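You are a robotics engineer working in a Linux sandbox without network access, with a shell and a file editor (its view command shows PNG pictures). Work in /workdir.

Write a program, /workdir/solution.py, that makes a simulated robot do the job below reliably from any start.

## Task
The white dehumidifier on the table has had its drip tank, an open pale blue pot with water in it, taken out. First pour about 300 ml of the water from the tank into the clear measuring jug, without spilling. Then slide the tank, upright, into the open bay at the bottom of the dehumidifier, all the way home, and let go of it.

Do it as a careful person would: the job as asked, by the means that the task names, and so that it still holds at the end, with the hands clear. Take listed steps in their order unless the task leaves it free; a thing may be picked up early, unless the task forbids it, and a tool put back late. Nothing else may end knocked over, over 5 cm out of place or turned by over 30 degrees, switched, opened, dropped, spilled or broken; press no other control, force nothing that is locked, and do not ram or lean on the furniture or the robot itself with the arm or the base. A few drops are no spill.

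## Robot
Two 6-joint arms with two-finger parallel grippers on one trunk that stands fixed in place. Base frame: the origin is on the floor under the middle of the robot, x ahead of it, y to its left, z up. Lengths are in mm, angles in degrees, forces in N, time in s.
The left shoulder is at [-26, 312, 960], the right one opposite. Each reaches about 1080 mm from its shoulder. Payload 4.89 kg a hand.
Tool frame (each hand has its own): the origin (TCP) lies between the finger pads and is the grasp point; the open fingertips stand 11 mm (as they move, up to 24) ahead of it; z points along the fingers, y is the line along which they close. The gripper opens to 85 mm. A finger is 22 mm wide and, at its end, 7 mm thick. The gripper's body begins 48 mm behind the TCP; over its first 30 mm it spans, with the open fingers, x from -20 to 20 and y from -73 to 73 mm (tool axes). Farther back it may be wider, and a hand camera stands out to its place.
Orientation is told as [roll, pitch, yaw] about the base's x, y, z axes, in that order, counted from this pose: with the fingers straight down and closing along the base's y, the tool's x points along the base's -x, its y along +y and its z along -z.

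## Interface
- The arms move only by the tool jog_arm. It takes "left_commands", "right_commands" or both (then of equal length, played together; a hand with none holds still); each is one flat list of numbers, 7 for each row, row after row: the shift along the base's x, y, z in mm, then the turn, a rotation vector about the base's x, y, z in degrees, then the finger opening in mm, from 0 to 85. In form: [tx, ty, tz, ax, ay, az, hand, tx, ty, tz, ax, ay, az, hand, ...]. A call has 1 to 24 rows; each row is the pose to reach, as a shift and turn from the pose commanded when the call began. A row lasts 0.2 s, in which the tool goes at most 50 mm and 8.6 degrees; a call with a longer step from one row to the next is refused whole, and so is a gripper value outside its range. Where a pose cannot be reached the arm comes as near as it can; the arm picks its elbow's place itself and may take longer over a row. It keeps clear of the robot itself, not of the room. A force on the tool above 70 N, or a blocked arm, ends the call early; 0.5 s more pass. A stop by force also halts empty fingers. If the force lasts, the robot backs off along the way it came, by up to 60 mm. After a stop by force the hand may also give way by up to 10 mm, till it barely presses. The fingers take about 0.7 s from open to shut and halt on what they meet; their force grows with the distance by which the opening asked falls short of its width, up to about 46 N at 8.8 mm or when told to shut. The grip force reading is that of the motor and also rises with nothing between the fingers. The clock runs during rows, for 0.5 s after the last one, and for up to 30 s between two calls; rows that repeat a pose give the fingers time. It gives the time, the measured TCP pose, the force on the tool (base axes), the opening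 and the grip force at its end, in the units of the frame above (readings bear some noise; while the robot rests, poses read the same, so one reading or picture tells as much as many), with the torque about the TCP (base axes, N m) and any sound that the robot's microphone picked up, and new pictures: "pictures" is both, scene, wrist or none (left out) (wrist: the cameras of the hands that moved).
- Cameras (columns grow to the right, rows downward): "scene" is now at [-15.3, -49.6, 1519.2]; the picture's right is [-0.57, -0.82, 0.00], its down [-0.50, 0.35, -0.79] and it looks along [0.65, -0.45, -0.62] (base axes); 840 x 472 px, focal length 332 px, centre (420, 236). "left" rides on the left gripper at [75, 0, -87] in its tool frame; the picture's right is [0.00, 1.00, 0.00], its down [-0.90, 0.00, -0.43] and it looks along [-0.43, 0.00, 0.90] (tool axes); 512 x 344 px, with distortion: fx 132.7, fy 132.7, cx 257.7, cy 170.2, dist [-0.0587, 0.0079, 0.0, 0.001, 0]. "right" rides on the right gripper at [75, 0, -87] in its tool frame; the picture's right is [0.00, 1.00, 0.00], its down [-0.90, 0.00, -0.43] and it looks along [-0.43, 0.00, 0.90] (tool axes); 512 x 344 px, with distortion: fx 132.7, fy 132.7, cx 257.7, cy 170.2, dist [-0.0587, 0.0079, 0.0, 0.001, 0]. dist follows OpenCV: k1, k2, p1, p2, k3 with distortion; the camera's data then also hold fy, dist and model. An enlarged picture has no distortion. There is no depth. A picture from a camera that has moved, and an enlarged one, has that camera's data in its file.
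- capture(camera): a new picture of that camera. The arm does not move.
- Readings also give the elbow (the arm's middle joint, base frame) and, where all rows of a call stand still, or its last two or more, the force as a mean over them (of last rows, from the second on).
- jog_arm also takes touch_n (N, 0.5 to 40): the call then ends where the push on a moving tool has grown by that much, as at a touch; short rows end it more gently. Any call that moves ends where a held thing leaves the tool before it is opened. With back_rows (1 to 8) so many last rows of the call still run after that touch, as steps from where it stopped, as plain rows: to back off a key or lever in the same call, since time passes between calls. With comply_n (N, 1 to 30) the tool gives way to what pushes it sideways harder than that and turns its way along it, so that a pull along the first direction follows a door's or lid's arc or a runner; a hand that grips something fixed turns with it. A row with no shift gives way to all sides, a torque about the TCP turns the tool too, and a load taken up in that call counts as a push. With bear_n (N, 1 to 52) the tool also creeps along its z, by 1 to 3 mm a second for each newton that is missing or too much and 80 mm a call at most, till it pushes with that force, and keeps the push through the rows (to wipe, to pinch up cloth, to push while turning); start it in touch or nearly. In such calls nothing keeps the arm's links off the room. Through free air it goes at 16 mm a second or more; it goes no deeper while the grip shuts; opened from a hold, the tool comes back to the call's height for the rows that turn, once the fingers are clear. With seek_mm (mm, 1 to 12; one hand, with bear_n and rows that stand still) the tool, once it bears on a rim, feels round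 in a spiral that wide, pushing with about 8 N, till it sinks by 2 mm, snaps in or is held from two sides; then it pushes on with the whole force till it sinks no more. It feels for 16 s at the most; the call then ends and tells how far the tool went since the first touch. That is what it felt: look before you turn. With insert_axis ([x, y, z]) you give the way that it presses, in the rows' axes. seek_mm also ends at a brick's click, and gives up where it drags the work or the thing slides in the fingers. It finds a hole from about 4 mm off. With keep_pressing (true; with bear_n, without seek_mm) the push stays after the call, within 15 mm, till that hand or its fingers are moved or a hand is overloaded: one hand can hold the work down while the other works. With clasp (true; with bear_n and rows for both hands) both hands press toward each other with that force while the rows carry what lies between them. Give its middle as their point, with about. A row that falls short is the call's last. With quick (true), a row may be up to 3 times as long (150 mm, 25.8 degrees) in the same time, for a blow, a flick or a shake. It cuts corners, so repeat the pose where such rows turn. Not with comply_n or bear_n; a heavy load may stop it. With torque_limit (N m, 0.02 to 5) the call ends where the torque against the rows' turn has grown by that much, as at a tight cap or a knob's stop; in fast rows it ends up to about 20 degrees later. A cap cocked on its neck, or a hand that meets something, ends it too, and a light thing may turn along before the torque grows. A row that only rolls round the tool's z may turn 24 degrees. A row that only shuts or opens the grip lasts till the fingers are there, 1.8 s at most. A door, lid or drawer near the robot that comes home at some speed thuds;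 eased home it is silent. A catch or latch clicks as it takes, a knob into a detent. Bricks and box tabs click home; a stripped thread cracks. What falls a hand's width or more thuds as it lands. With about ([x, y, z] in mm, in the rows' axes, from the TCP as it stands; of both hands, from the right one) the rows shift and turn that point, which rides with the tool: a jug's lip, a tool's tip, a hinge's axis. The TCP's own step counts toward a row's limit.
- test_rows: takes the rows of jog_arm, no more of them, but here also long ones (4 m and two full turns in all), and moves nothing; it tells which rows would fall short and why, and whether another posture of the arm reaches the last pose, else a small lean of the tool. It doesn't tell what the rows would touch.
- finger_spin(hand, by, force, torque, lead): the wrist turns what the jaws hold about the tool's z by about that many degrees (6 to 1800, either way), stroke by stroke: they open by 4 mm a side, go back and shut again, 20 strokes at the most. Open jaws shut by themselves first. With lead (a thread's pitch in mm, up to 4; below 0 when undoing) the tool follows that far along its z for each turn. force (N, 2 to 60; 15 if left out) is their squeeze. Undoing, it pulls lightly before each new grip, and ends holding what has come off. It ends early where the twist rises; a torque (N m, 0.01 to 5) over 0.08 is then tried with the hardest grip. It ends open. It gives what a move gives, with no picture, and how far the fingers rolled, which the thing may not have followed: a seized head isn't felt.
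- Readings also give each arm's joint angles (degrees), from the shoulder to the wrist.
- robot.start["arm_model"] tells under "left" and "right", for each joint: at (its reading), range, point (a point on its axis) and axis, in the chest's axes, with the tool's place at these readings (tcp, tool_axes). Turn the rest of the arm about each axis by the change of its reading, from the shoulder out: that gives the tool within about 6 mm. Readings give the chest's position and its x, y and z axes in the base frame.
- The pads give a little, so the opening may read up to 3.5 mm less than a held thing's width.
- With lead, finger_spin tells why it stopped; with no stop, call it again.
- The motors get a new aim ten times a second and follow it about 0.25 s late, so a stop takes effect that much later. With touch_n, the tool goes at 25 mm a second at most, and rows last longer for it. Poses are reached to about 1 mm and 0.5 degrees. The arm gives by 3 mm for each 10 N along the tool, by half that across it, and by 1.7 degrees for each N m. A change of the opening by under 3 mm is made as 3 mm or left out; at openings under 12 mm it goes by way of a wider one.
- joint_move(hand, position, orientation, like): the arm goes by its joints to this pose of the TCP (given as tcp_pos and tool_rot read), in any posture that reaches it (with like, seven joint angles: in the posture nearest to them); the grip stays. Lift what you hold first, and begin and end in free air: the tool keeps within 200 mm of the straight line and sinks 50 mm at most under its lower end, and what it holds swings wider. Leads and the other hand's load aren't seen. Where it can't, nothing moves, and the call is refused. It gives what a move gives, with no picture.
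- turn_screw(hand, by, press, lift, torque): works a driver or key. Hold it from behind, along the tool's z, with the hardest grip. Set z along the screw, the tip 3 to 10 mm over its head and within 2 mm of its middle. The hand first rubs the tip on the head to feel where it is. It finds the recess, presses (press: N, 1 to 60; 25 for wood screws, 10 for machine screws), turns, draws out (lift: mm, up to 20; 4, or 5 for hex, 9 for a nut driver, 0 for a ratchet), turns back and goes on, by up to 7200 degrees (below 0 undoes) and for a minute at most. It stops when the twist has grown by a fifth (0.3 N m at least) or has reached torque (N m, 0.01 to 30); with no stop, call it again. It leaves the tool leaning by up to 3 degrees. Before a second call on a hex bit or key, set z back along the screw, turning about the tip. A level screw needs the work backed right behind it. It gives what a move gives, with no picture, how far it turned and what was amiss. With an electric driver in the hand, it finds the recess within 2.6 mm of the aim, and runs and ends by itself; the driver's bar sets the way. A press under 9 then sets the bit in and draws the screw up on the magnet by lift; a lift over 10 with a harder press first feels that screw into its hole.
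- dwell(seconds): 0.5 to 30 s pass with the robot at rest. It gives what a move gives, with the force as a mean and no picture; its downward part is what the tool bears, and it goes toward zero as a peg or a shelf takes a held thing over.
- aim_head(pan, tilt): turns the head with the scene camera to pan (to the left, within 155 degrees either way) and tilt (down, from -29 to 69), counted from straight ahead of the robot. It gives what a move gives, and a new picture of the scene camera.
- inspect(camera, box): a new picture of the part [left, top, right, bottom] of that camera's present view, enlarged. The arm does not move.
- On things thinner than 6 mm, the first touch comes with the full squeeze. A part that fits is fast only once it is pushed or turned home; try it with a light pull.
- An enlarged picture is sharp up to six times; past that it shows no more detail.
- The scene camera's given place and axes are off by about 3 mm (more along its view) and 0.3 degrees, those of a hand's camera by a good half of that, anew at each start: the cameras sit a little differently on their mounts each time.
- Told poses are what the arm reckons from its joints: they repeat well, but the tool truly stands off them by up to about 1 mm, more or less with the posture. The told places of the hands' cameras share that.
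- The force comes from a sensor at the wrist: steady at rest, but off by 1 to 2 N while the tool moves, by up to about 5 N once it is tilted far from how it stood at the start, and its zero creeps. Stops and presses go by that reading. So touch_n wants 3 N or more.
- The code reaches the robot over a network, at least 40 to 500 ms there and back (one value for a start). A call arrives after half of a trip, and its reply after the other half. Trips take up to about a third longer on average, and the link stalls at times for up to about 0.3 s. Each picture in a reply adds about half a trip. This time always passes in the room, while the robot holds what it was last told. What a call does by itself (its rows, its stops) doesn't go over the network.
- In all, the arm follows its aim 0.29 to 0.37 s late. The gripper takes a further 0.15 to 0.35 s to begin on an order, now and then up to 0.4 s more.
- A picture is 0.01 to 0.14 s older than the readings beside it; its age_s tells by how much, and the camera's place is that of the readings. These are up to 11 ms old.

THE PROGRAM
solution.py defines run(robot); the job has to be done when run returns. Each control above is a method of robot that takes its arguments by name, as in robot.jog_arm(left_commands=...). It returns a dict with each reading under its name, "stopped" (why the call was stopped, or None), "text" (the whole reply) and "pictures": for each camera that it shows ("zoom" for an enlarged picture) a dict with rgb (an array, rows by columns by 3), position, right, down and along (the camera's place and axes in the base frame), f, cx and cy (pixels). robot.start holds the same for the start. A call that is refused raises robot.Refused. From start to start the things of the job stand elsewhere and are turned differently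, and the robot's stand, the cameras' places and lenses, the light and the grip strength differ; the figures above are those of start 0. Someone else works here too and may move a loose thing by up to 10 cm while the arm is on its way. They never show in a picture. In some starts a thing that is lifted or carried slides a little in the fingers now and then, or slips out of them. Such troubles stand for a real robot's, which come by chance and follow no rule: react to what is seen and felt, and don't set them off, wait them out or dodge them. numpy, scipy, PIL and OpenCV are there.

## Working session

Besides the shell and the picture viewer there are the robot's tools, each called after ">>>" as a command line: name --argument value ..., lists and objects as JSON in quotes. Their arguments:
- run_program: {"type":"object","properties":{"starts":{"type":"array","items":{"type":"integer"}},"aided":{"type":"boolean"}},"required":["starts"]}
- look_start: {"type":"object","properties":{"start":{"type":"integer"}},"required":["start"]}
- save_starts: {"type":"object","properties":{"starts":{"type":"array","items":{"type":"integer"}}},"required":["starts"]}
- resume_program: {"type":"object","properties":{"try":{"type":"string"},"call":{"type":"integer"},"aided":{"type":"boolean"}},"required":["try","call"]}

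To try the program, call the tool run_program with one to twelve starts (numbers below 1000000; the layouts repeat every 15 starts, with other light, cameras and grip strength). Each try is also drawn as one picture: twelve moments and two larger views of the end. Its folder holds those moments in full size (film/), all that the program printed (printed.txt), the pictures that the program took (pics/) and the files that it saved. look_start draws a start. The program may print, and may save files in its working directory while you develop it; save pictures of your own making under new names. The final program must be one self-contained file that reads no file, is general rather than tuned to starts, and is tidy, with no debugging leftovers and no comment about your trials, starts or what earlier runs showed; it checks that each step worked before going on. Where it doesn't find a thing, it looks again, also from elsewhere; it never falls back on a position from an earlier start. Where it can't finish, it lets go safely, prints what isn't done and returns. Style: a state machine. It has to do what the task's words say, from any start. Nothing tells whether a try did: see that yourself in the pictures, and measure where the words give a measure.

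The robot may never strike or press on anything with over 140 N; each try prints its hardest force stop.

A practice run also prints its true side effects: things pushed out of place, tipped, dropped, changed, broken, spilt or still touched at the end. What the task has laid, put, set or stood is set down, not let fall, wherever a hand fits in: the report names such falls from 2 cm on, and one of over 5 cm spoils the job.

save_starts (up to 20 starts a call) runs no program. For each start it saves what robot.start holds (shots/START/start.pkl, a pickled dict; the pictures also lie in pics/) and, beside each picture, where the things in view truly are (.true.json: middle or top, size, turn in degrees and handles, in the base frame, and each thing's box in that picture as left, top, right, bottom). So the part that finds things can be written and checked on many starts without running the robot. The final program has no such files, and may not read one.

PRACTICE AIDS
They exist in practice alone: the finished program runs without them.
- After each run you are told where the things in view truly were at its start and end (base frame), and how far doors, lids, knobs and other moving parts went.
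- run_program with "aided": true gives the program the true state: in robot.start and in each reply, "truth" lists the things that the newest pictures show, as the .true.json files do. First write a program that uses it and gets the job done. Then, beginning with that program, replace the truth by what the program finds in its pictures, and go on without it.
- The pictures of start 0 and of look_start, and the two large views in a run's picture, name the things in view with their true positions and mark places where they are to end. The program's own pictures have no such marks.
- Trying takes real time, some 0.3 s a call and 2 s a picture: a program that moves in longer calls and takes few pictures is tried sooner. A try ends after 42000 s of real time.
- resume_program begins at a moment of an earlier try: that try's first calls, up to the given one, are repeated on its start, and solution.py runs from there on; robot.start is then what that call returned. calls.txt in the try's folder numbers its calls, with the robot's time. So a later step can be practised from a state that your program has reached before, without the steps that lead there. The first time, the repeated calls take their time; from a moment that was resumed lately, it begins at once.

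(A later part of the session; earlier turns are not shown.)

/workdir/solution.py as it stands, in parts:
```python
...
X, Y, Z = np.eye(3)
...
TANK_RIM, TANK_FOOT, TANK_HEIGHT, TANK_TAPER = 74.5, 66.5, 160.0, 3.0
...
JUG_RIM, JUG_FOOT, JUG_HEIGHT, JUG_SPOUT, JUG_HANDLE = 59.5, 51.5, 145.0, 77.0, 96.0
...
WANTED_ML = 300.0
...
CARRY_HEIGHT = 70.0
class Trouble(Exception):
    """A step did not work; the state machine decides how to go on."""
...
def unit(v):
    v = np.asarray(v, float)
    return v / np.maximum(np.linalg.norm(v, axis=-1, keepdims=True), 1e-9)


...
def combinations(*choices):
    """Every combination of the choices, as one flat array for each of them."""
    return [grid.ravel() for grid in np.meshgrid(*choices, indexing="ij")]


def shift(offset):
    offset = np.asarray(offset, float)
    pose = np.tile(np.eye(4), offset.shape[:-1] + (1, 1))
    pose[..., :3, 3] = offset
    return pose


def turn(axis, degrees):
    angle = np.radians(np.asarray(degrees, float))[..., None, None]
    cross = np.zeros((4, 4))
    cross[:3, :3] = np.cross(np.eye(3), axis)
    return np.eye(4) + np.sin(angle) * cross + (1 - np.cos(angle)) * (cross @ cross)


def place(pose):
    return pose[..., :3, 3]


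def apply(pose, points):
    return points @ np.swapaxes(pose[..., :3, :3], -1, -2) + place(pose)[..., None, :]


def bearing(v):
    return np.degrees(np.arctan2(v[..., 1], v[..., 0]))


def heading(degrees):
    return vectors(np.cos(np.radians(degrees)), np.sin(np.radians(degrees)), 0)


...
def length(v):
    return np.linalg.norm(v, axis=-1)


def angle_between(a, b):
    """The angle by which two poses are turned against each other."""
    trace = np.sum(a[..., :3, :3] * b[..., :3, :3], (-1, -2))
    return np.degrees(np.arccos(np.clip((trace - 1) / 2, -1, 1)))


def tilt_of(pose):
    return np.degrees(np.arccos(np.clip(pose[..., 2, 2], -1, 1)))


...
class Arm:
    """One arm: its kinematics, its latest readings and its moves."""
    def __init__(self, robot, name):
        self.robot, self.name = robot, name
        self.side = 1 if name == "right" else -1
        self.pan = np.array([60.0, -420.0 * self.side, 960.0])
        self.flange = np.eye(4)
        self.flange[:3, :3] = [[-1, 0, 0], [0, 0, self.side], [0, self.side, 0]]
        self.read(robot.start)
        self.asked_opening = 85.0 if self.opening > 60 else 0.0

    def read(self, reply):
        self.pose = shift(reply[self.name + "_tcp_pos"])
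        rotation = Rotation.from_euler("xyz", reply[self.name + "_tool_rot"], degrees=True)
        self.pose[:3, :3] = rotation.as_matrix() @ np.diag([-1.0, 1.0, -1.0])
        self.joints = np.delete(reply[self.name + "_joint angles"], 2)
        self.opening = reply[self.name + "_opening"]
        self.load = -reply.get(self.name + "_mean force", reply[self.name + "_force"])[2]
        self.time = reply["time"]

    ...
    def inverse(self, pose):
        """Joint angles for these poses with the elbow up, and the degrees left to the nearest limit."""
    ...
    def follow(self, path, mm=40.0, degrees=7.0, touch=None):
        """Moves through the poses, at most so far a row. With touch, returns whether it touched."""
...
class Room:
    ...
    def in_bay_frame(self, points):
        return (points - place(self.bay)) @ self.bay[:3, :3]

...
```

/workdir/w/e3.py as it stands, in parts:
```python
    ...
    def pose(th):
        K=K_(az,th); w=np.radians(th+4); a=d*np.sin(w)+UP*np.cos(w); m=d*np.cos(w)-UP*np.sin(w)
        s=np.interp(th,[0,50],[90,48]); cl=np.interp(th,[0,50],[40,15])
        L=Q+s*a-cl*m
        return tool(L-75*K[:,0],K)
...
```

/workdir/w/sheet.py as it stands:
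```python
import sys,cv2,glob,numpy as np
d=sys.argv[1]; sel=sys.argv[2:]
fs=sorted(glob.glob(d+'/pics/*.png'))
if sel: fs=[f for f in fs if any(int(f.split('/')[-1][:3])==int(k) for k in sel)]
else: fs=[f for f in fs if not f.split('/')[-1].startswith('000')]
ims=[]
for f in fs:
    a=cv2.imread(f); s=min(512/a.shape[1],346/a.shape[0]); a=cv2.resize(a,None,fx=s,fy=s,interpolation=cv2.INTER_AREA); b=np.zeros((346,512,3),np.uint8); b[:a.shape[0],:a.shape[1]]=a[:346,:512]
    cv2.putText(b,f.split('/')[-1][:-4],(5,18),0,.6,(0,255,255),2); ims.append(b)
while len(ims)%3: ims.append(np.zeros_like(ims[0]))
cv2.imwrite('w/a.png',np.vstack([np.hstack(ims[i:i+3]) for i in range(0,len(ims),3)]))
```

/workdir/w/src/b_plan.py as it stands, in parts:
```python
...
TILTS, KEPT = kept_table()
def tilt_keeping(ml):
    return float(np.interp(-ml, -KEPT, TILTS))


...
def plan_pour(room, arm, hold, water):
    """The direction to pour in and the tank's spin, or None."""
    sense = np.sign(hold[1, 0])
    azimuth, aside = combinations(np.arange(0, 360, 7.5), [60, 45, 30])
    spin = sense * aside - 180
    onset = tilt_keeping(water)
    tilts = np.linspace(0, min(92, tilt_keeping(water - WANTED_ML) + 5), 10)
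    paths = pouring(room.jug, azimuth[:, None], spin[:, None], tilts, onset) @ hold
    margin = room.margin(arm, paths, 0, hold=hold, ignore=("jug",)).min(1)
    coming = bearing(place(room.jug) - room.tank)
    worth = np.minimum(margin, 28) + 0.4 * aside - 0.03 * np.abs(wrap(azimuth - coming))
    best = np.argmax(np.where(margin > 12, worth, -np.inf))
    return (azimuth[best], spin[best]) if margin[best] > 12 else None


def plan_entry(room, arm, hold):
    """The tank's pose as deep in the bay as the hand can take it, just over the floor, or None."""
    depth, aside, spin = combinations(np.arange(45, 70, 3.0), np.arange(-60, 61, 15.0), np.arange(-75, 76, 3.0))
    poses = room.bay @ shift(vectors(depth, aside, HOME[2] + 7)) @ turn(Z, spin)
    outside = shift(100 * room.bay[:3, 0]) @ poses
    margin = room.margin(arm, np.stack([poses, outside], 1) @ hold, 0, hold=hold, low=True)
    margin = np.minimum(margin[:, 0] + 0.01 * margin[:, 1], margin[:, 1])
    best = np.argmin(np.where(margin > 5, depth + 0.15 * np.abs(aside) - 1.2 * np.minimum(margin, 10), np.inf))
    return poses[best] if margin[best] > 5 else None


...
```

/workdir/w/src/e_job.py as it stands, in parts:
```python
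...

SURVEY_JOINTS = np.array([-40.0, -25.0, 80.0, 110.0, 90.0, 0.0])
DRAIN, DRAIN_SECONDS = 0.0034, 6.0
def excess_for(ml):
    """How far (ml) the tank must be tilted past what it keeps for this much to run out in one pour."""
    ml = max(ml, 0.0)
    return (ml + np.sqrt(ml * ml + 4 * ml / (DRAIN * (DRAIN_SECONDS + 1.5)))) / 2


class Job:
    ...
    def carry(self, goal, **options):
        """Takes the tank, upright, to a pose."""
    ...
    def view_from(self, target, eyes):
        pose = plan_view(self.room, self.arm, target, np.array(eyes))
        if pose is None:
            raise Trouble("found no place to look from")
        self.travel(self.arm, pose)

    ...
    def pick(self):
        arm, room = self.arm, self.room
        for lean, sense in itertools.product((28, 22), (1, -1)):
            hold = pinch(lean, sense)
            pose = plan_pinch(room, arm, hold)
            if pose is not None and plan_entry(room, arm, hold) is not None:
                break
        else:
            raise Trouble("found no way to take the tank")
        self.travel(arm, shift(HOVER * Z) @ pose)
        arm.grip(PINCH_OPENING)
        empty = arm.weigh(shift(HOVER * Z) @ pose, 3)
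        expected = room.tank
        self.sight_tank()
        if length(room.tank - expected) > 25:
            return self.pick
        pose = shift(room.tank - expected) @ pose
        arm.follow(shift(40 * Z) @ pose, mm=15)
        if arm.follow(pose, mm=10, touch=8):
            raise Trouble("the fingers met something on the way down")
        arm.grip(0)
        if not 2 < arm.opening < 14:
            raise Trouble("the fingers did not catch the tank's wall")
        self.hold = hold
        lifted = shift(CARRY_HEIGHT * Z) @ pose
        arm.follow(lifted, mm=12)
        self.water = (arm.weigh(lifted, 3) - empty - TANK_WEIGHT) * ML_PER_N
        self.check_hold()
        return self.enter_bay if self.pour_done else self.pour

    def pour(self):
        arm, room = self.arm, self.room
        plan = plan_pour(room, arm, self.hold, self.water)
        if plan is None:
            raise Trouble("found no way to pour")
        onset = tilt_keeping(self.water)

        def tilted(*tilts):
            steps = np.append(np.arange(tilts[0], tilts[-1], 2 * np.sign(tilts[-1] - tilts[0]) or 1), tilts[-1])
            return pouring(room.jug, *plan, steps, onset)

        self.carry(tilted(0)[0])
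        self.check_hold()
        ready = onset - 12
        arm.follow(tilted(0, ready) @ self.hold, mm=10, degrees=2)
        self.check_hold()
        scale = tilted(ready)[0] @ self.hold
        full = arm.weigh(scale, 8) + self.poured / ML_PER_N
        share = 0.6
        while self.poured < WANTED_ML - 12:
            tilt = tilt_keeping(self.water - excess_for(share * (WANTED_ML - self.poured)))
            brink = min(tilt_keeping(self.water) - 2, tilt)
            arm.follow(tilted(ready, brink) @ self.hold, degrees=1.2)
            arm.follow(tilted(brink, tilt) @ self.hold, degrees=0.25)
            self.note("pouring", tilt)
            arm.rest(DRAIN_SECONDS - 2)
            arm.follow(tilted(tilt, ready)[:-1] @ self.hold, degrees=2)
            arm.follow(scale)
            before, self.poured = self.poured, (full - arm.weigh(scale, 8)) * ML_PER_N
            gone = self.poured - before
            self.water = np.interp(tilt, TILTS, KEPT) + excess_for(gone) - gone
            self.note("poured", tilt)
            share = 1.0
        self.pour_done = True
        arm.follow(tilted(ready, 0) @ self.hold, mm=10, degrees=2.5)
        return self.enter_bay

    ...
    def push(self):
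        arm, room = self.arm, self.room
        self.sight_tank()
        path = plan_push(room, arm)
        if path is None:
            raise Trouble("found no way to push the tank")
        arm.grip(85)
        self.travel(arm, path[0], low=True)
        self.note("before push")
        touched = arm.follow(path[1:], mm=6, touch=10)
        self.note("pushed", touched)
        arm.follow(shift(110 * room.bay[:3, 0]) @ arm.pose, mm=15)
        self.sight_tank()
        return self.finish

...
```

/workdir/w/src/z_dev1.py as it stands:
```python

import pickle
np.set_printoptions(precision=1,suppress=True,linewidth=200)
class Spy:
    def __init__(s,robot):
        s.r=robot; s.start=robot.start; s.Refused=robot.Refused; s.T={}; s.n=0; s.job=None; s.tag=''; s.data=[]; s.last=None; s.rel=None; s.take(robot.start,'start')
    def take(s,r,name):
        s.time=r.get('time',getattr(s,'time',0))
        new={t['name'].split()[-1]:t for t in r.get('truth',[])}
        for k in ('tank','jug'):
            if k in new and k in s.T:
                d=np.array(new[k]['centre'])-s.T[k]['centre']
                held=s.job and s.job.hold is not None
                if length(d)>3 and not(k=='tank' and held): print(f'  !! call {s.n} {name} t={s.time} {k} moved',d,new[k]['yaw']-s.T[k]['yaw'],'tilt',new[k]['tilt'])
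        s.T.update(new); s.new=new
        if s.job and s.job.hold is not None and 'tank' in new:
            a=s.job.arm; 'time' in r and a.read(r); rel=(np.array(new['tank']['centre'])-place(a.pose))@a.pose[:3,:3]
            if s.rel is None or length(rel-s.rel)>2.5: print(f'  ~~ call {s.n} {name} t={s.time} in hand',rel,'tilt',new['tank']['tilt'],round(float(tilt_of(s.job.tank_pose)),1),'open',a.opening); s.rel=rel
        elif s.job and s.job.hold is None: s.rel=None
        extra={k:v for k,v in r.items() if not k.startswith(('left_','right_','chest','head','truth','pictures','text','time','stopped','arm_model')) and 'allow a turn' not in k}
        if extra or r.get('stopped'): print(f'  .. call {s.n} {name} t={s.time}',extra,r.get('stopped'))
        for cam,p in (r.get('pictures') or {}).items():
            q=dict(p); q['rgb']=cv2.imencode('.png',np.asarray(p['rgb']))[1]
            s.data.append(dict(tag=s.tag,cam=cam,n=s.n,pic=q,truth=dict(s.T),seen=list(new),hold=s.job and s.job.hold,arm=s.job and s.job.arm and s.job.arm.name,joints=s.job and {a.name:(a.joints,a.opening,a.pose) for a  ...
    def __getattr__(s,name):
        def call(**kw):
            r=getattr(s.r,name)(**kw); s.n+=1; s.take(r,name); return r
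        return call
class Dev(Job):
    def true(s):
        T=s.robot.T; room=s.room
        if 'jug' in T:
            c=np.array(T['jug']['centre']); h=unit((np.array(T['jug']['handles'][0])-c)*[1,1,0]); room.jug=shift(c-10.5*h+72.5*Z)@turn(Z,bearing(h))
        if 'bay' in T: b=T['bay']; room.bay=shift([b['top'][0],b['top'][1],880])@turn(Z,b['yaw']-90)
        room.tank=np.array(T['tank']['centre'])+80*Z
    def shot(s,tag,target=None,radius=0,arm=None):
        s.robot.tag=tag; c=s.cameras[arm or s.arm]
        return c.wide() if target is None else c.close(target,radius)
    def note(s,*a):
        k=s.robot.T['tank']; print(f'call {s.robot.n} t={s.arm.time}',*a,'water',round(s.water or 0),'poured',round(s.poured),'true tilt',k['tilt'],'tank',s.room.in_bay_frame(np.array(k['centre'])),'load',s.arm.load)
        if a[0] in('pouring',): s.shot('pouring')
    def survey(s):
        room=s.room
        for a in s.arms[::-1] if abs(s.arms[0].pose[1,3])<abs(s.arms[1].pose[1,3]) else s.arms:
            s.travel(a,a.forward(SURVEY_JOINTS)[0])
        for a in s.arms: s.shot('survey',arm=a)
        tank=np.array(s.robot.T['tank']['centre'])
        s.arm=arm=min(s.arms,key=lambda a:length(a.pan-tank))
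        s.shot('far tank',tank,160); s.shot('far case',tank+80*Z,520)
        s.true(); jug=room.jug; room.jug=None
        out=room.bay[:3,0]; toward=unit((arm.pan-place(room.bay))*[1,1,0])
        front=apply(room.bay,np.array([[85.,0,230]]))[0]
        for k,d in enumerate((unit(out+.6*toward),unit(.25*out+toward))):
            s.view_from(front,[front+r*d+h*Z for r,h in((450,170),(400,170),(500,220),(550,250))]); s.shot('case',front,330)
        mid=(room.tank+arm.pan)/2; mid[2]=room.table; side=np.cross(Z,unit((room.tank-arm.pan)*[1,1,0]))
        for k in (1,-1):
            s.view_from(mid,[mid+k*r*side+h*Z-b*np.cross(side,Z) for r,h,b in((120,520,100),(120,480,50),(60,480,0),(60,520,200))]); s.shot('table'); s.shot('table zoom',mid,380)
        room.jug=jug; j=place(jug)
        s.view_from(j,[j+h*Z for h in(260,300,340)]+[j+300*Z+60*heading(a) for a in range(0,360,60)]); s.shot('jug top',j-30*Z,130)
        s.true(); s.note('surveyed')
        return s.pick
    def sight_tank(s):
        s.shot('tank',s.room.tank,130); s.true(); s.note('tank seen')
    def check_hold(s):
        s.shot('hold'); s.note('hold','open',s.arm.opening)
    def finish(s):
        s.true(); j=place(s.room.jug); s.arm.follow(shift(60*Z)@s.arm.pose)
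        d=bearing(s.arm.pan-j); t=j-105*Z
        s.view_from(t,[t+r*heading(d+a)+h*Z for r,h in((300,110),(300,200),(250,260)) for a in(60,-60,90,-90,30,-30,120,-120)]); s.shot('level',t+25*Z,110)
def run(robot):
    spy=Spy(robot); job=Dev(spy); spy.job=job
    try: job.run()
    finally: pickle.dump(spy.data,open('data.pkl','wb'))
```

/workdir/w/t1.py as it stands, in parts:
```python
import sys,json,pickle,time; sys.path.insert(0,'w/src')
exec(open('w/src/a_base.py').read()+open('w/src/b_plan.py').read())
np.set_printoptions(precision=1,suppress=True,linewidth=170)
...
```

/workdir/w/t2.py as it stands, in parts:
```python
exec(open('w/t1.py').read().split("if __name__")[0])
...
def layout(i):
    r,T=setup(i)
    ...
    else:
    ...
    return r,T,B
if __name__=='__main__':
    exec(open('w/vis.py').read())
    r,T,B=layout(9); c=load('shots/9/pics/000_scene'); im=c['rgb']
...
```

```bash
cd /workdir; cat runs/017_start0/printed.txt | head -50; ls runs/017_start0; python3 w/sheet.py runs/017_start0
```

```text
  .. call 3 capture t=7.4 {'taken': ''} None
  .. call 4 capture t=7.4 {'taken': ''} None
  .. call 5 inspect t=7.4 {'3.21 times; it has an f, cx and cy of its own': ''} None
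  .. call 6 inspect t=7.4 {'1.52 times; it has an f, cx and cy of its own': ''} None
  .. call 8 inspect t=12.9 {'1.48 times; it has an f, cx and cy of its own': ''} None
  .. call 10 inspect t=14.8 {'1.48 times; it has an f, cx and cy of its own': ''} None
  .. call 12 capture t=18.6 {'taken': ''} None
  .. call 13 inspect t=18.6 {'1.47 times; it has an f, cx and cy of its own': ''} None
  .. call 15 capture t=21.8 {'taken': ''} None
  .. call 16 inspect t=21.8 {'1.47 times; it has an f, cx and cy of its own': ''} None
  .. call 18 inspect t=24.7 {'2.52 times; it has an f, cx and cy of its own': ''} None
call 18 t=24.7 surveyed water 0 poured 0 true tilt 0 tank [198.7  65.8  80. ] load -0.4
  .. call 24 inspect t=38.5 {'1.54 times; it has an f, cx and cy of its own': ''} None
call 24 t=38.5 tank seen water 0 poured 0 true tilt 0 tank [198.7  65.8  80. ] load -1.67
  !! call 27 jog_arm t=45.0 tank moved [-4.  1.  0.] 2.0 tilt 0
  ~~ call 28 jog_arm t=47.3 in hand [-31.8 -68.1  49.8] tilt 1 0.3 open 6.7
  .. call 32 capture t=54.9 {'taken': ''} None
call 32 t=54.9 hold open 6.7 water 518 poured 0 true tilt 0 tank [201.5  60.1 149. ] load 4.3
  ~~ call 33 jog_arm t=60.4 in hand [-31.6 -65.4  50.1] tilt 1 0.1 open 6.7
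  .. call 35 capture t=64.8 {'taken': ''} None
call 35 t=64.8 hold open 6.7 water 518 poured 0 true tilt 1 tank [470.9 -69.3 151. ] load 7.4
  ~~ call 36 jog_arm t=68.8 in hand [-28.3 -66.9  49.7] tilt 23 24.9 open 6.5
  ~~ call 37 jog_arm t=72.3 in hand [-21.7 -70.   47.6] tilt 46 50.7 open 6.5
  .. call 38 capture t=72.3 {'taken': ''} None
call 38 t=72.3 hold open 6.5 water 518 poured 0 true tilt 46 tank [ 538.1 -108.2  216. ] load 5.5
  ~~ call 48 jog_arm t=100.5 in hand [-18.2 -71.   48.5] tilt 59 65.3 open 6.0
call 49 t=105.2 pouring 69.87293035280874 water 518 poured 0 true tilt 62 tank [ 552.3 -119.5  215. ] load 4.7
  .. call 50 capture t=105.2 {'taken': ''} None
call 61 t=134.9 poured 69.87293035280874 water 320 poured 10 true tilt 43 tank [ 538.8 -111.7  213. ] load 4.31
call 67 t=163.5 pouring 92.0 water 320 poured 10 true tilt 84 tank [ 570.6 -129.4  217. ] load 1.0
  .. call 68 capture t=163.5 {'taken': ''} None
call 79 t=195.3 poured 92.0 water 36 poured 436 true tilt 42 tank [ 540.2 -111.7  213. ] load 0.43
  .. call 81 capture t=200.6 {'taken': ''} None
call 81 t=200.6 hold open 5.5 water 36 poured 436 true tilt 8 tank [480.1 -77.1 158. ] load 3.4
  .. call 84 capture t=211.3 {'taken': ''} None
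call 84 t=211.3 hold open 5.5 water 36 poured 436 true tilt 8 tank [183.1   3.5 157. ] load -0.4
  .. call 87 capture t=219.2 {'taken': ''} None
call 87 t=219.2 hold open 5.5 water 36 poured 436 true tilt 8 tank [ 58.    4.2 123. ] load -0.2
  .. call 88 jog_arm t=221.7 {} stopped in row 6 (right hand): the force on the tool changed by as much as was asked; the commanded pose now lies on the row's line, as far along as the tool got
  ~~ call 89 jog_arm t=223.5 in hand [-16.5 -73.5  55.2] tilt 1 0.2 open 39.6
  .. call 91 inspect t=226.6 {'1.22 times; it has an f, cx and cy of its own': ''} None
call 91 t=226.6 tank seen water 36 poured 436 true tilt 0 tank [ 52.3   8.5 110. ] load -1.9
call 93 t=234.0 before push water 36 poured 436 true tilt 0 tank [ 52.3   8.5 110. ] load -1.2
  !! call 94 jog_arm t=239.8 tank moved [43. 58.  3.] 5.0 tilt 2
  .. call 94 jog_arm t=239.8 {} stopped in row 20 (right hand): the force on the tool changed by as much as was asked; the commanded pose now lies on the row's line, as far along as the tool got
call 94 t=239.8 pushed True water 36 poured 436 true tilt 2 tank [-19.1  -2.1 113. ] load -0.1
  !! call 95 jog_arm t=242.3 tank moved [-3. -4. -3.] -1.0 tilt 0
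  .. call 96 inspect t=242.3 {'1.99 times; it has an f, cx and cy of its own': ''} None
call 96 t=242.3 tank seen water 36 poured 436 true tilt 0 tank [-14.1  -1.4 110. ] load -1.1
  .. call 99 inspect t=249.1 {'3.29 times; it has an f, cx and cy of its own': ''} None
calls.txt
data.pkl
film
film.png
pics
printed.txt
solution.py
```

View /workdir/w/a.png

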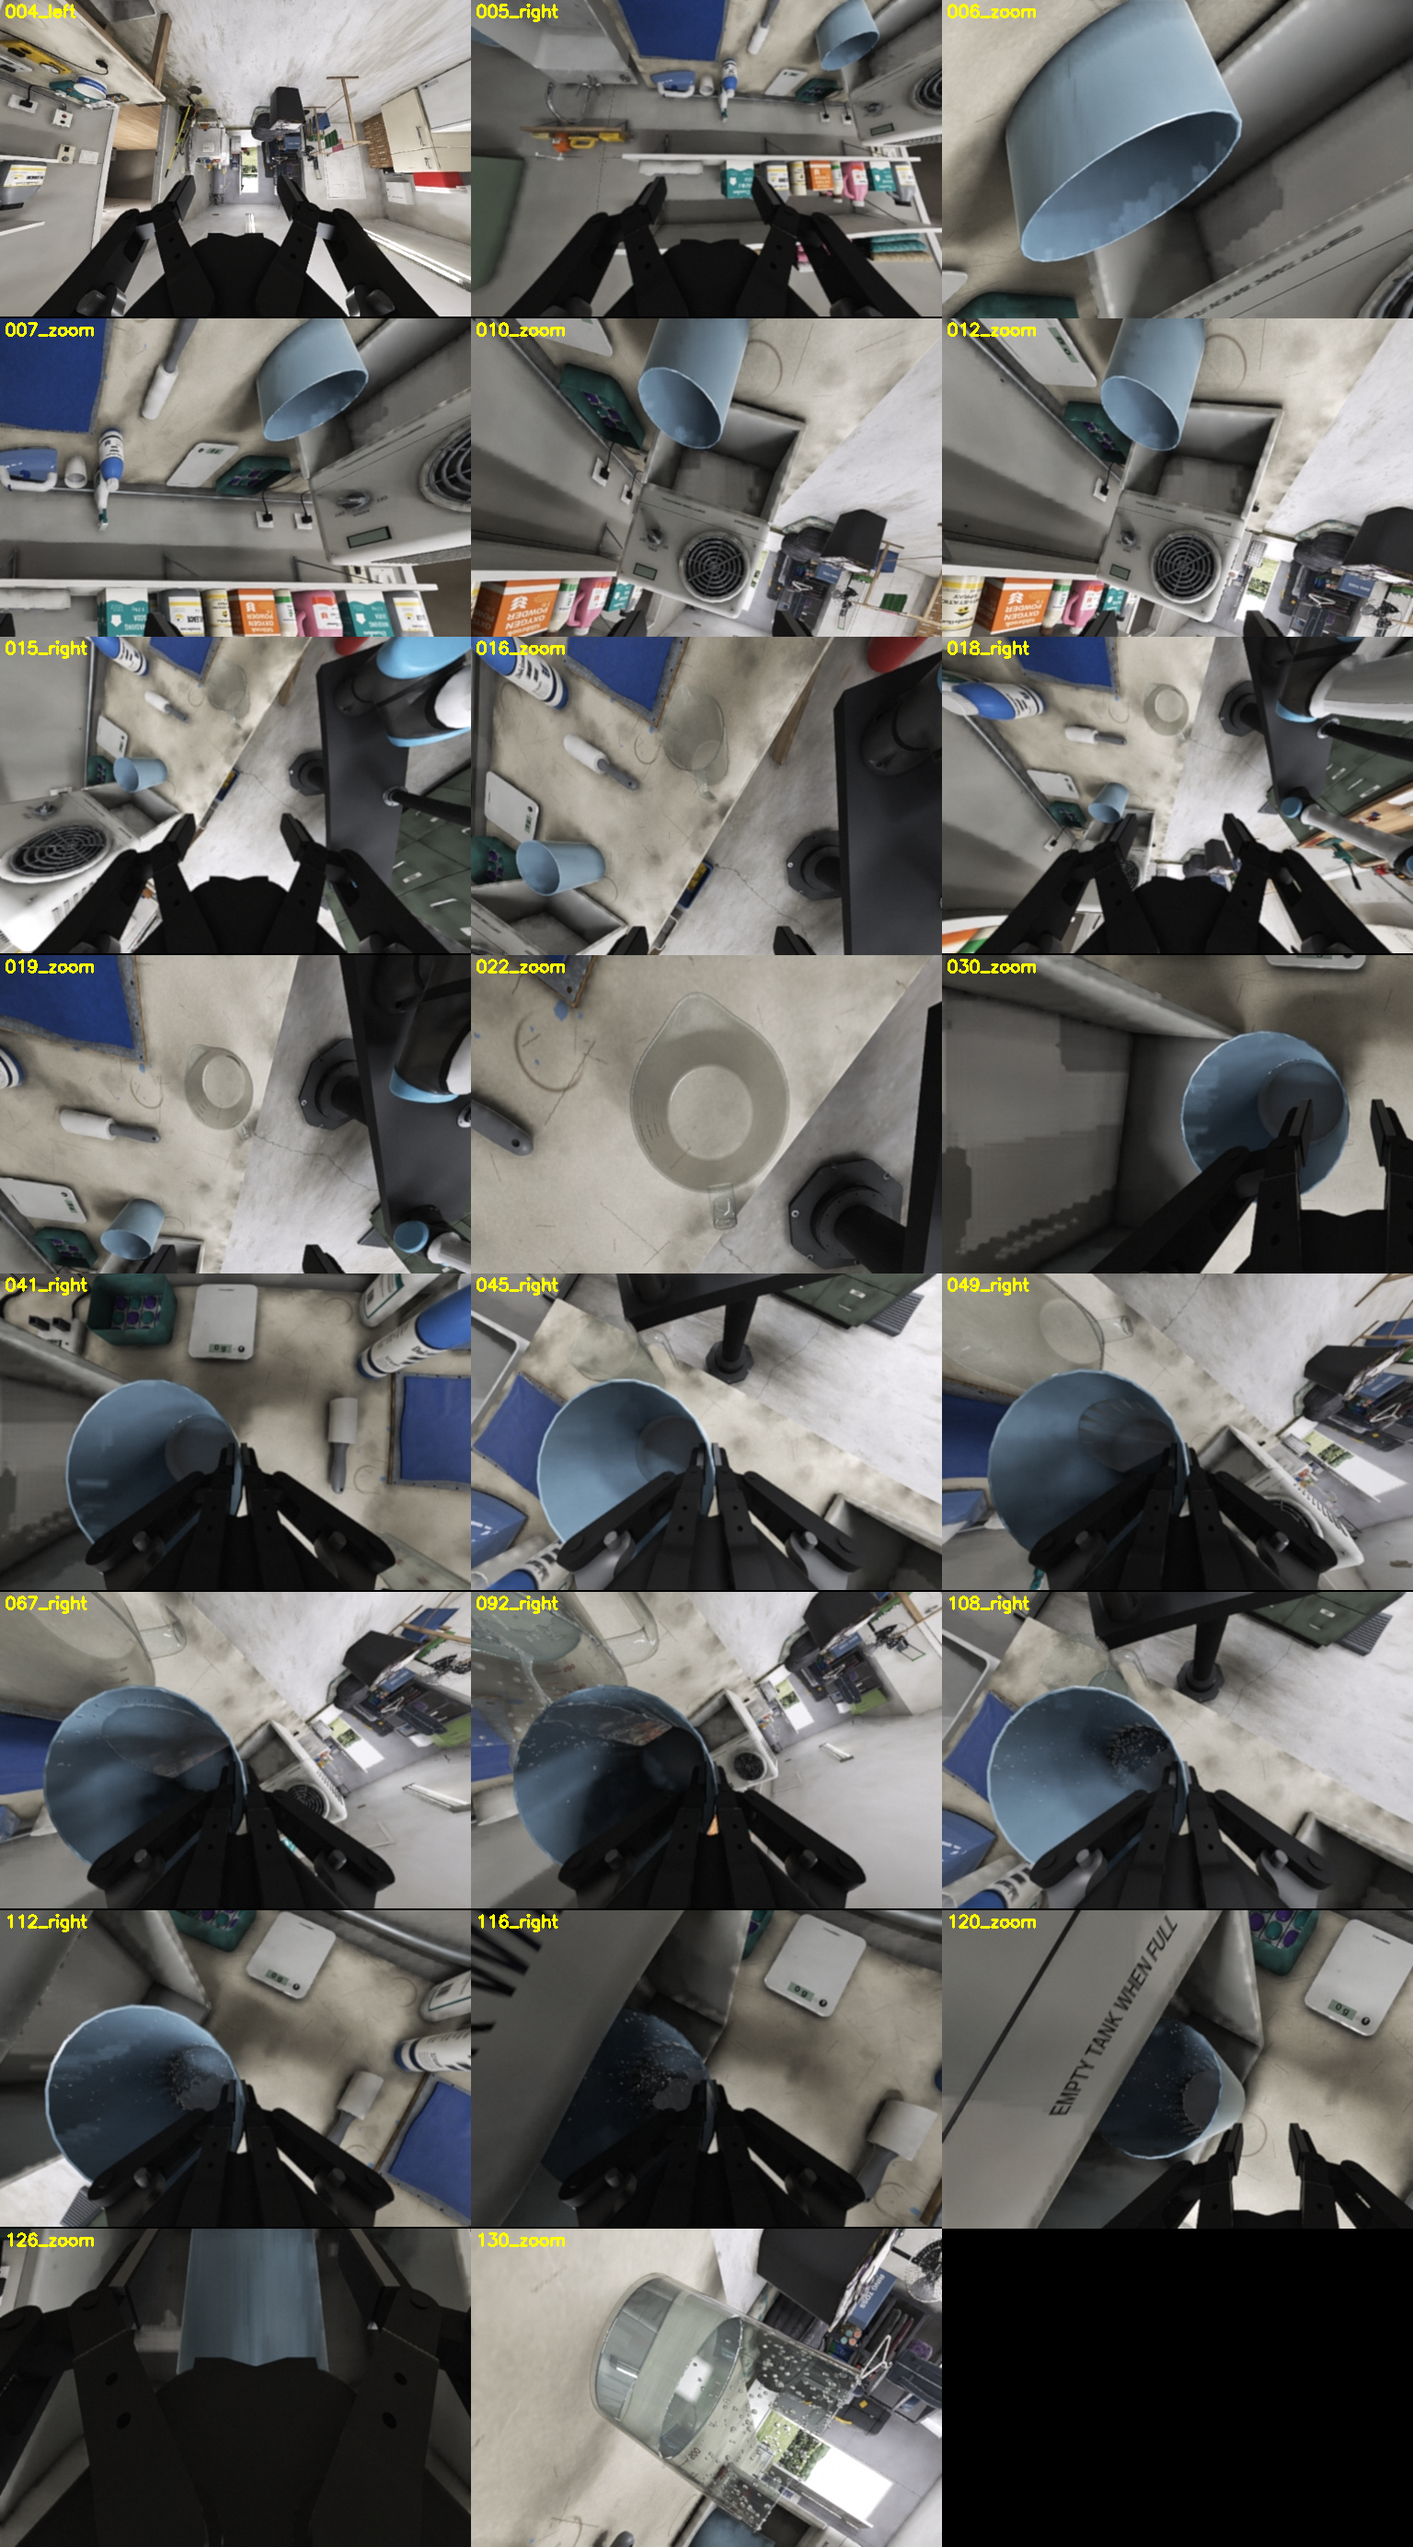

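```bash
cd /workdir; ls -la --time-style=full-iso runs/017_start0 runs/016_start0 solution.py | cut -c30-; ls -la --time-style=full-iso runs/017_start0/pics | cut -c30- | sed -n '4,60p' | grep png; cat runs/017_start0/calls.txt | cut -c1-120 | head -12
```

```text
9 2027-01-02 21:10:18.867700611 +0000 solution.py



4096 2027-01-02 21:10:02.455699919 +0000 .
4096 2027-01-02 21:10:40.367701518 +0000 ..
  48 1970-01-01 00:00:00.000000000 +0000 calls.txt
1381 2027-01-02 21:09:55.831699639 +0000 data.pkl
4096 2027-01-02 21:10:02.447699918 +0000 film
5721 1970-01-01 00:00:00.000000000 +0000 film.png
4096 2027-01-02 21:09:55.822929700 +0000 pics
1211 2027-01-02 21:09:55.831699639 +0000 printed.txt
6002 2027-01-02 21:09:47.128470192 +0000 solution.py



4096 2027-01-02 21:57:05.903819007 +0000 .
4096 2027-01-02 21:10:40.367701518 +0000 ..
1815 1970-01-01 00:00:00.000000000 +0000 calls.txt
1139 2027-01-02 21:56:39.179817880 +0000 data.pkl
4096 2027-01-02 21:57:05.891819006 +0000 film
7045 1970-01-01 00:00:00.000000000 +0000 film.png
4096 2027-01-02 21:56:39.162232933 +0000 pics
4120 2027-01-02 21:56:39.167817879 +0000 printed.txt
6059 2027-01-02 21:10:40.371180514 +0000 solution.py
34 1970-01-01 00:00:00.000000000 +0000 000_left.png
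02 1970-01-01 00:00:00.000000000 +0000 000_right.png
69 1970-01-01 00:00:00.000000000 +0000 000_scene.png
49 1970-01-01 00:00:00.000000000 +0000 004_left.png
77 1970-01-01 00:00:00.000000000 +0000 005_right.png
56 1970-01-01 00:00:00.000000000 +0000 006_zoom.png
29 1970-01-01 00:00:00.000000000 +0000 007_zoom.png
63 1970-01-01 00:00:00.000000000 +0000 010_zoom.png
46 1970-01-01 00:00:00.000000000 +0000 012_zoom.png
19 1970-01-01 00:00:00.000000000 +0000 015_right.png
57 1970-01-01 00:00:00.000000000 +0000 016_zoom.png
80 1970-01-01 00:00:00.000000000 +0000 018_right.png
58 1970-01-01 00:00:00.000000000 +0000 019_zoom.png
65 1970-01-01 00:00:00.000000000 +0000 022_zoom.png
34 1970-01-01 00:00:00.000000000 +0000 030_zoom.png
99 1970-01-01 00:00:00.000000000 +0000 041_right.png
53 1970-01-01 00:00:00.000000000 +0000 045_right.png
50 1970-01-01 00:00:00.000000000 +0000 049_right.png
87 1970-01-01 00:00:00.000000000 +0000 067_right.png
33 1970-01-01 00:00:00.000000000 +0000 092_right.png
55 1970-01-01 00:00:00.000000000 +0000 108_right.png
15 1970-01-01 00:00:00.000000000 +0000 112_right.png
02 1970-01-01 00:00:00.000000000 +0000 116_right.png
96 1970-01-01 00:00:00.000000000 +0000 120_zoom.png
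72 1970-01-01 00:00:00.000000000 +0000 126_zoom.png
92 1970-01-01 00:00:00.000000000 +0000 130_zoom.png
1 2.9 s jog_arm
2 7.4 s jog_arm
3 7.8 s capture
4 8.2 s capture
5 8.7 s inspect
6 9.2 s inspect
7 12.9 s jog_arm
8 13.3 s inspect
9 14.8 s jog_arm
10 15.1 s inspect
11 18.6 s jog_arm
12 19.0 s capture
```

View /workdir/runs/017_start0/film.png

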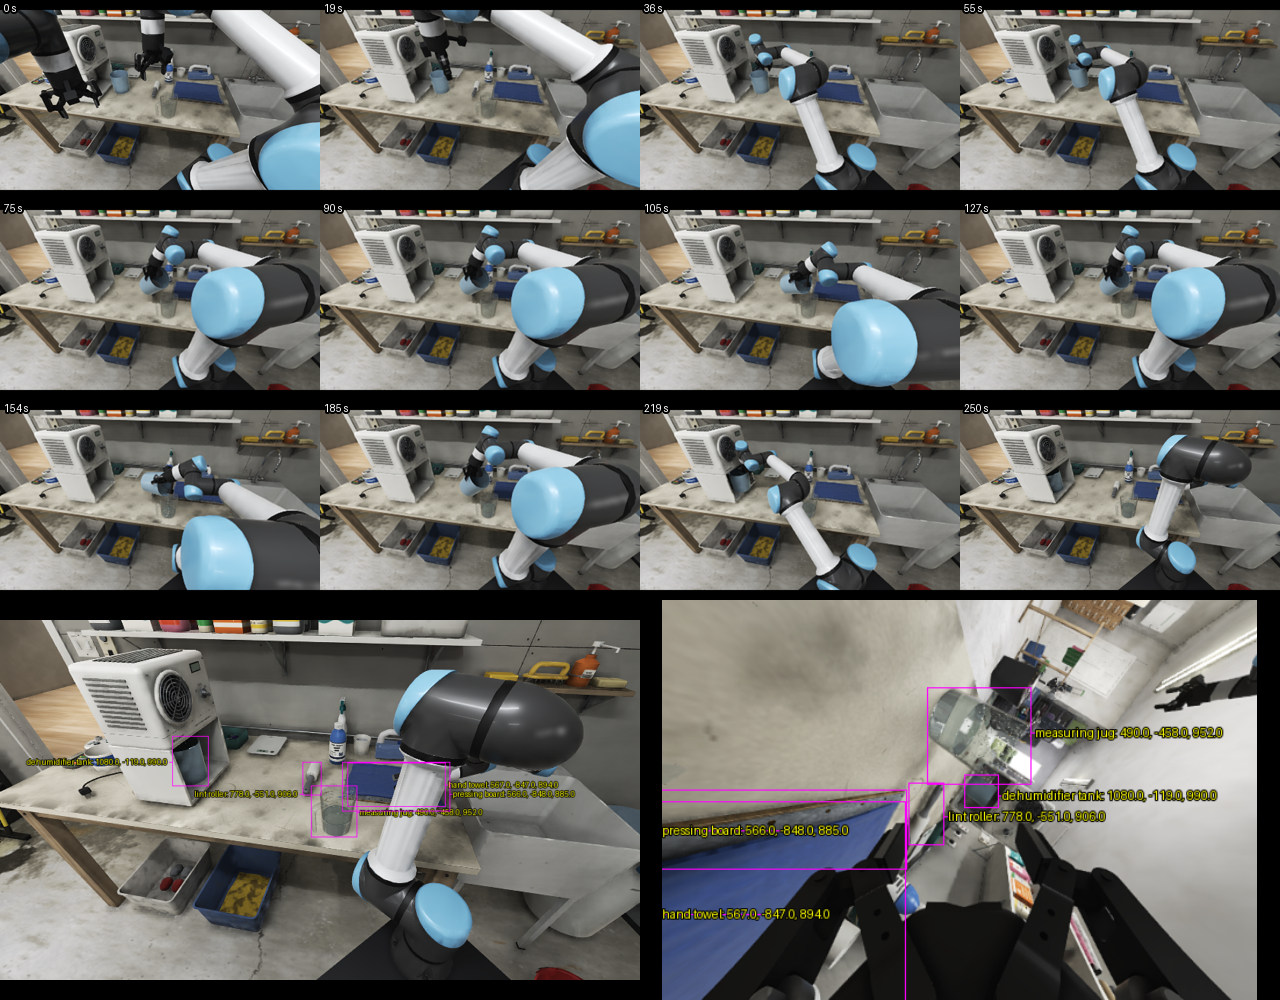

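```bash
cd /workdir; for d in runs/*; do echo $d $(stat -c %y $d/solution.py | cut -c1-19) $(stat -c %y $d/printed.txt | cut -c12-19) $(stat -c %y $d | cut -c12-19) $(tail -1 $d/calls.txt 2>/dev/null) $(ls $d/pics 2>/dev/null| grep -c png); done; nproc; uptime
```

```text
runs/004_start11 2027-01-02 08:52:39 08:52:49 10:50:42 7 6.5 s test_rows 0
runs/005_start11 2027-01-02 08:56:11 08:56:12 10:50:42 0
runs/006_start11 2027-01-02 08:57:17 08:57:53 10:50:42 22 26.8 s inspect 0
runs/007_start11 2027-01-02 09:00:52 09:03:09 10:50:45 35 87.0 s inspect 0
runs/008_start11 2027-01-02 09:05:03 09:06:09 10:50:45 22 49.4 s jog_arm 0
runs/009_start11 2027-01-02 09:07:14 09:08:21 10:50:45 22 49.6 s jog_arm 0
runs/010_start11 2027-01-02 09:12:20 09:13:29 10:50:45 18 43.6 s capture 0
runs/011_start11 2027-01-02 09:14:35 09:23:28 10:50:45 111 326.1 s dwell 0
runs/012_start11 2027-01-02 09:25:37 10:04:26 10:50:45 105 205.3 s jog_arm 0
runs/013_start11 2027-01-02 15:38:50 16:42:00 16:43:22 105 206.3 s jog_arm 39
runs/014_start0 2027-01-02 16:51:16 16:57:58 16:58:15 16 333.0 s dwell 3
runs/014_start1 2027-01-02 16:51:16 16:57:48 16:58:05 16 329.3 s dwell 3
runs/014_start11 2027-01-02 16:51:17 16:57:52 16:58:09 16 334.1 s dwell 3
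runs/015_start0 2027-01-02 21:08:13 21:08:13 21:08:20 3
runs/016_start0 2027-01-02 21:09:47 21:09:55 21:10:02 3 7.5 s capture 4
runs/017_start0 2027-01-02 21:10:40 21:56:39 21:57:05 99 249.4 s inspect 26
2
 21:58:26 up 11:07,  0 users,  load average: 0.16, 0.03, 0.01
```

```bash
cd /workdir; mkdir -p data; cp runs/017_start0/data.pkl data/017_0.pkl; python3 - <<'E'
s=open('w/src/b_plan.py').read()
s=s.replace("[60, 45, 30])","[15, 0, 30, -15])").replace("+ 0.4 * aside -","- 0.3 * np.abs(aside - 12) -")
s=s.replace('''def plan_entry(''','''def plan_glance(room, arm, hold, start):
    """A pose of the carried tank, well clear of the jug, from which the hand's camera sees the jug."""
    azimuth, aside, away = combinations(np.arange(0, 360, 15.0), np.arange(75, 151, 15.0), [280, 240])
    centres = place(room.jug) - away[:, None] * heading(azimuth) + (CARRY_HEIGHT + TANK_HEIGHT - JUG_HEIGHT) * Z
    poses = shift(centres) @ turn(Z, azimuth + np.sign(hold[1, 0]) * aside - 180)
    margin = room.margin(arm, (poses @ hold)[:, None], 0, hold=hold)[:, 0]
    q = arm.inverse(poses @ hold)[0]
    travel = np.abs(q - arm.joints).max(1) + np.abs(q - arm.inverse(start @ hold)[0]).max(1)
    cost = travel + 0.2 * (length(centres - room.tank) + length(centres - place(start))) - away + np.abs(aside - 105)
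    best = np.argmin(np.where(margin > 15, cost, np.inf))
    return poses[best] if margin[best] > 15 else None


def plan_entry(''')
open('w/src/b_plan.py','w').write(s)
s=open('w/src/e_job.py').read()
s=s.replace("[-40.0, -25.0, 80.0, 110.0, 90.0, 0.0]","[-40.0, -22.0, 65.0, 75.0, 90.0, 0.0]")
s=s.replace("""        self.carry(tilted(0)[0])
""","""        glance = plan_glance(room, arm, self.hold, tilted(0)[0])
        if glance is not None:
            self.carry(glance)
            self.sight_jug()
        self.carry(tilted(0)[0])
""")
s=s.replace("""        self.check_hold()
        scale =""","""        self.check_hold()
        self.sight_jug()
        scale =""")
s=s.replace("share = 0.6\n","share, lag = 0.6, 1.0\n")
s=s.replace("excess_for(share * (WANTED_ML - self.poured)))\n","excess_for(share * (WANTED_ML - self.poured))) + lag\n")
s=s.replace("            self.water = np.interp(tilt, TILTS, KEPT) + excess_for(gone) - gone\n","            lag = tilt - tilt_keeping(self.water - excess_for(gone))\n            self.water -= gone\n")
s=s.replace('self.note("poured", tilt)','self.note("poured", tilt, lag)')
s=s.replace("self.note(\"pushed\", touched)","self.note(\"pushed\", touched, room.in_bay_frame(place(arm.pose)), room.in_bay_frame(place(path[-1])))")
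s=s.replace("""        self.sight_tank()
        return self.finish""","""        return self.finish""")
s=s.replace("""        if arm.follow(pose, mm=10, touch=8):
            raise Trouble("the fingers met something on the way down")
""","""        if arm.follow(pose, mm=10, touch=8):
            raise Trouble("the fingers met something on the way down")
        self.shot("astride")
""")
s=s.replace("""        plan = plan_pour(room, arm, self.hold, self.water)
""","""        plan = plan_pour(room, arm, self.hold, self.water)
        self.note("plan", plan)
""")
open('w/src/e_job.py','w').write(s)
s=open('w/src/z_dev1.py').read()
s=s.replace("import pickle","import pickle,time")
s=s.replace("and 'allow a turn' not in k}","and 'allow a turn' not in k and k!='taken' and 'of its own' not in k}")
s=s.replace("r=getattr(s.r,name)(**kw); s.n+=1;","t0=time.time(); r=getattr(s.r,name)(**kw); s.n+=1; s.times.append((s.n,name,r.get('time'),round(time.time()-t0,1)));")
s=s.replace("s.data=[];","s.data=[]; s.times=[];")
s=s.replace("pickle.dump(spy.data,open('data.pkl','wb'))","pickle.dump(spy.data,open('data.pkl','wb')); open('times.txt','w').write('\\n'.join(map(str,spy.times)))")
s=s.replace("    def check_hold(s):","    def sight_jug(s):\n        s.shot('jug wide'); s.shot('jug',place(s.room.jug)-50*Z,130); s.true(); s.room.tank=s.was\n    def check_hold(s):")
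s=s.replace("s.shot('tank',s.room.tank,130); s.true();","s.shot('tank',s.room.tank,130); s.true(); s.was=s.room.tank;")
s=s.replace("s.true(); j=place(s.room.jug); s.arm.follow(shift(60*Z)@s.arm.pose)","""s.true(); j=place(s.room.jug); s.arm.follow(shift(60*Z)@s.arm.pose)
        c=s.room.tank-70*Z; out=s.room.bay[:3,0]; toward=unit((s.arm.pan-place(s.room.bay))*[1,1,0])
        s.view_from(c,[c+r*unit(out+k*toward)+h*Z for r,h in((330,130),(330,170),(400,200)) for k in (0,.3)]); s.shot('home',c,170)""")
s=s.replace("s.shot('far tank',tank,160); s.shot('far case',tank+80*Z,520)","s.shot('far tank',tank,160); s.shot('far case',tank+80*Z,520); s.robot.tag='scene'; s.robot.capture(camera='scene')")
open('w/src/z_dev1.py','w').write(s)
E
cat > w/fake.py <<'E'
"""kinematic stand-in robot, to shake out planning bugs without the simulator"""
import sys,pickle,json,numpy as np
exec(open('w/t2.py').read().split("if __name__=='__main__':\n    exec")[0])
class Fake:
    class Refused(Exception): pass
    def __init__(s,i):
        r,T,B=layout(i); s.start=dict(r.start); s.B=B; T['bay']=dict(name='x bay',top=list(place(B)+30*Z),yaw=float(bearing(B[:3,1]))); s.T=T
        s.start['truth']=[dict(t) for t in T.values()]; s.arms={n:Arm(r,n) for n in('left','right')}; s.t=0; s.held=None; s.water=500.; s.tank=shift(np.array(T['tank']['centre'])+80*Z)
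    def reply(s):
        r={'time':round(s.t,1),'stopped':None}; s.T['tank']['centre']=list(apply(s.tank,-80*Z[None])[0]); s.T['tank']['tilt']=round(float(tilt_of(s.tank)))
        for n,a in s.arms.items():
            r[n+'_tcp_pos']=list(place(a.pose)); r[n+'_tool_rot']=list(Rotation.from_matrix(a.pose[:3,:3]@np.diag([-1.,1,-1])).as_euler('xyz',degrees=True))
            r[n+'_joint angles']=list(np.insert(a.inverse(a.pose)[0],2,0)); r[n+'_opening']=a.opening; r[n+'_force']=[0,0,-(1.2+s.water*.00981)*(s.held is not None)]
        r['truth']=[dict(t) for t in s.T.values()]; return r
    def flow(s,dt):
        e=max(0,s.water-np.interp(tilt_of(s.tank),TILTS,KEPT)); s.water-=e-e/(1+.0034*dt*e); s.t+=dt
    def jog_arm(s,pictures=None,touch_n=None,**kw):
        (k,v),=kw.items(); a=s.arms[k.split('_')[0]]; v=np.reshape(v,(-1,7)); assert len(v)<=24; p0=a.pose.copy(); stop=None
        for row in v:
            P=shift(place(p0)+row[:3]); P[:3,:3]=Rotation.from_rotvec(row[3:6],degrees=True).as_matrix()@p0[:3,:3]
            assert length(place(P)-place(a.pose))<50 and angle_between(P,a.pose)<8.6
            assert a.inverse(P)[1]>-4,a.inverse(P)
            a.pose=P
            if row[6]==0 and s.held is None: s.held=np.linalg.inv(P)@s.tank
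            if row[6]>0: s.held=None
            a.opening=6.5 if row[6]==0 else row[6]
            if s.held is not None: s.tank=P@s.held
            s.flow(.2)
            l=(place(s.tank)-place(s.B))@s.B[:3,:3]; m=(place(P)-place(s.B))@s.B[:3,:3]
            if touch_n and s.held is not None and l[0]<85 and l[2]<189: stop='touch'; break
            if touch_n and a.opening==85 and m[0]<52: s.tank=s.B@shift([-10,0,190]); stop='touch'; break
        s.flow(.8); r=s.reply(); r['stopped']=stop; return r
    def dwell(s,seconds): s.flow(seconds); return s.reply()
    def capture(s,camera): return {'pictures':{camera:s.start['pictures'][camera]},'truth':s.reply()['truth']}
    def inspect(s,camera,box): return {'pictures':{'zoom':s.start['pictures'][camera]},'truth':s.reply()['truth']}
if __name__=='__main__':
    import io,contextlib,os,runpy
    sol=runpy.run_path('solution.py'); robots=[(i,Fake(int(i))) for i in sys.argv[1:]]; os.chdir('/tmp')
    for i,f in robots:
        o=io.StringIO(); t0=time.time()
        with contextlib.redirect_stdout(o): sol['run'](f)
        L=o.getvalue().split('\n'); print(i,round(f.t),round(f.water),round(time.time()-t0),[l for l in L if l and not l.startswith(('  ','call')) or 'plan' in l])
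E
cat w/src/{a_base,b_plan,c_view,e_job,z_dev1}.py > solution.py; python3 w/fake.py 0 1 2 3 4 5 6 7 8 9 10 11 12 13 14
```

```text
0 205 202 1 ['call 34 t=44.0 plan (np.float64(225.0), np.float64(-165.0)) water 500 poured 0 true tilt 0 tank [198.7  65.8 150. ] load 6.1049999999999995']
1 205 202 1 ['call 34 t=43.4 plan (np.float64(217.5), np.float64(-165.0)) water 500 poured 0 true tilt 0 tank [ 338.  -101.8  150. ] load 6.1049999999999995']
2 207 202 1 ['call 34 t=42.0 plan (np.float64(172.5), np.float64(-165.0)) water 500 poured 0 true tilt 0 tank [287.1  38.2 150. ] load 6.1049999999999995']
3 163 202 1 ['call 34 t=43.0 plan (np.float64(157.5), np.float64(-165.0)) water 500 poured 0 true tilt 0 tank [352.8  95.5 150. ] load 6.1049999999999995', 'enter_bay: found no free path for the arm']
4 216 202 2 ['call 35 t=51.6 plan (np.float64(195.0), np.float64(-165.0)) water 500 poured 0 true tilt 0 tank [251.7  69.3 150. ] load 6.1049999999999995']
5 200 202 1 ['call 34 t=42.0 plan (np.float64(232.5), np.float64(-165.0)) water 500 poured 0 true tilt 0 tank [225.6 -64.3 150. ] load 6.1049999999999995']
6 213 202 2 ['call 35 t=51.6 plan (np.float64(217.5), np.float64(-165.0)) water 500 poured 0 true tilt 0 tank [240.4 -91.9 150. ] load 6.1049999999999995']
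7 204 202 1 ['call 34 t=42.8 plan (np.float64(217.5), np.float64(-165.0)) water 500 poured 0 true tilt 0 tank [262.3 105.4 150. ] load 6.1049999999999995']
8 206 202 2 ['call 34 t=41.6 plan (np.float64(172.5), np.float64(-165.0)) water 500 poured 0 true tilt 0 tank [260.9 -54.4 150. ] load 6.1049999999999995']
9 206 202 2 ['call 34 t=43.6 plan (np.float64(262.5), np.float64(-165.0)) water 500 poured 0 true tilt 0 tank [285.2  73.  150. ] load 6.1049999999999995']
10 205 202 2 ['call 34 t=42.4 plan (np.float64(202.5), np.float64(-165.0)) water 500 poured 0 true tilt 0 tank [293.4  71.4 150. ] load 6.1049999999999995']
11 7 500 0 ['survey: found no place to look from']
12 205 202 1 ['call 34 t=43.4 plan (np.float64(217.5), np.float64(-165.0)) water 500 poured 0 true tilt 0 tank [234.1  96.9 150. ] load 6.1049999999999995']
13 10 500 0 ['survey: found no place to look from']
14 211 202 2 ['call 35 t=51.2 plan (np.float64(202.5), np.float64(-165.0)) water 500 poured 0 true tilt 0 tank [205.1  56.6 150. ] load 6.1049999999999995']
```

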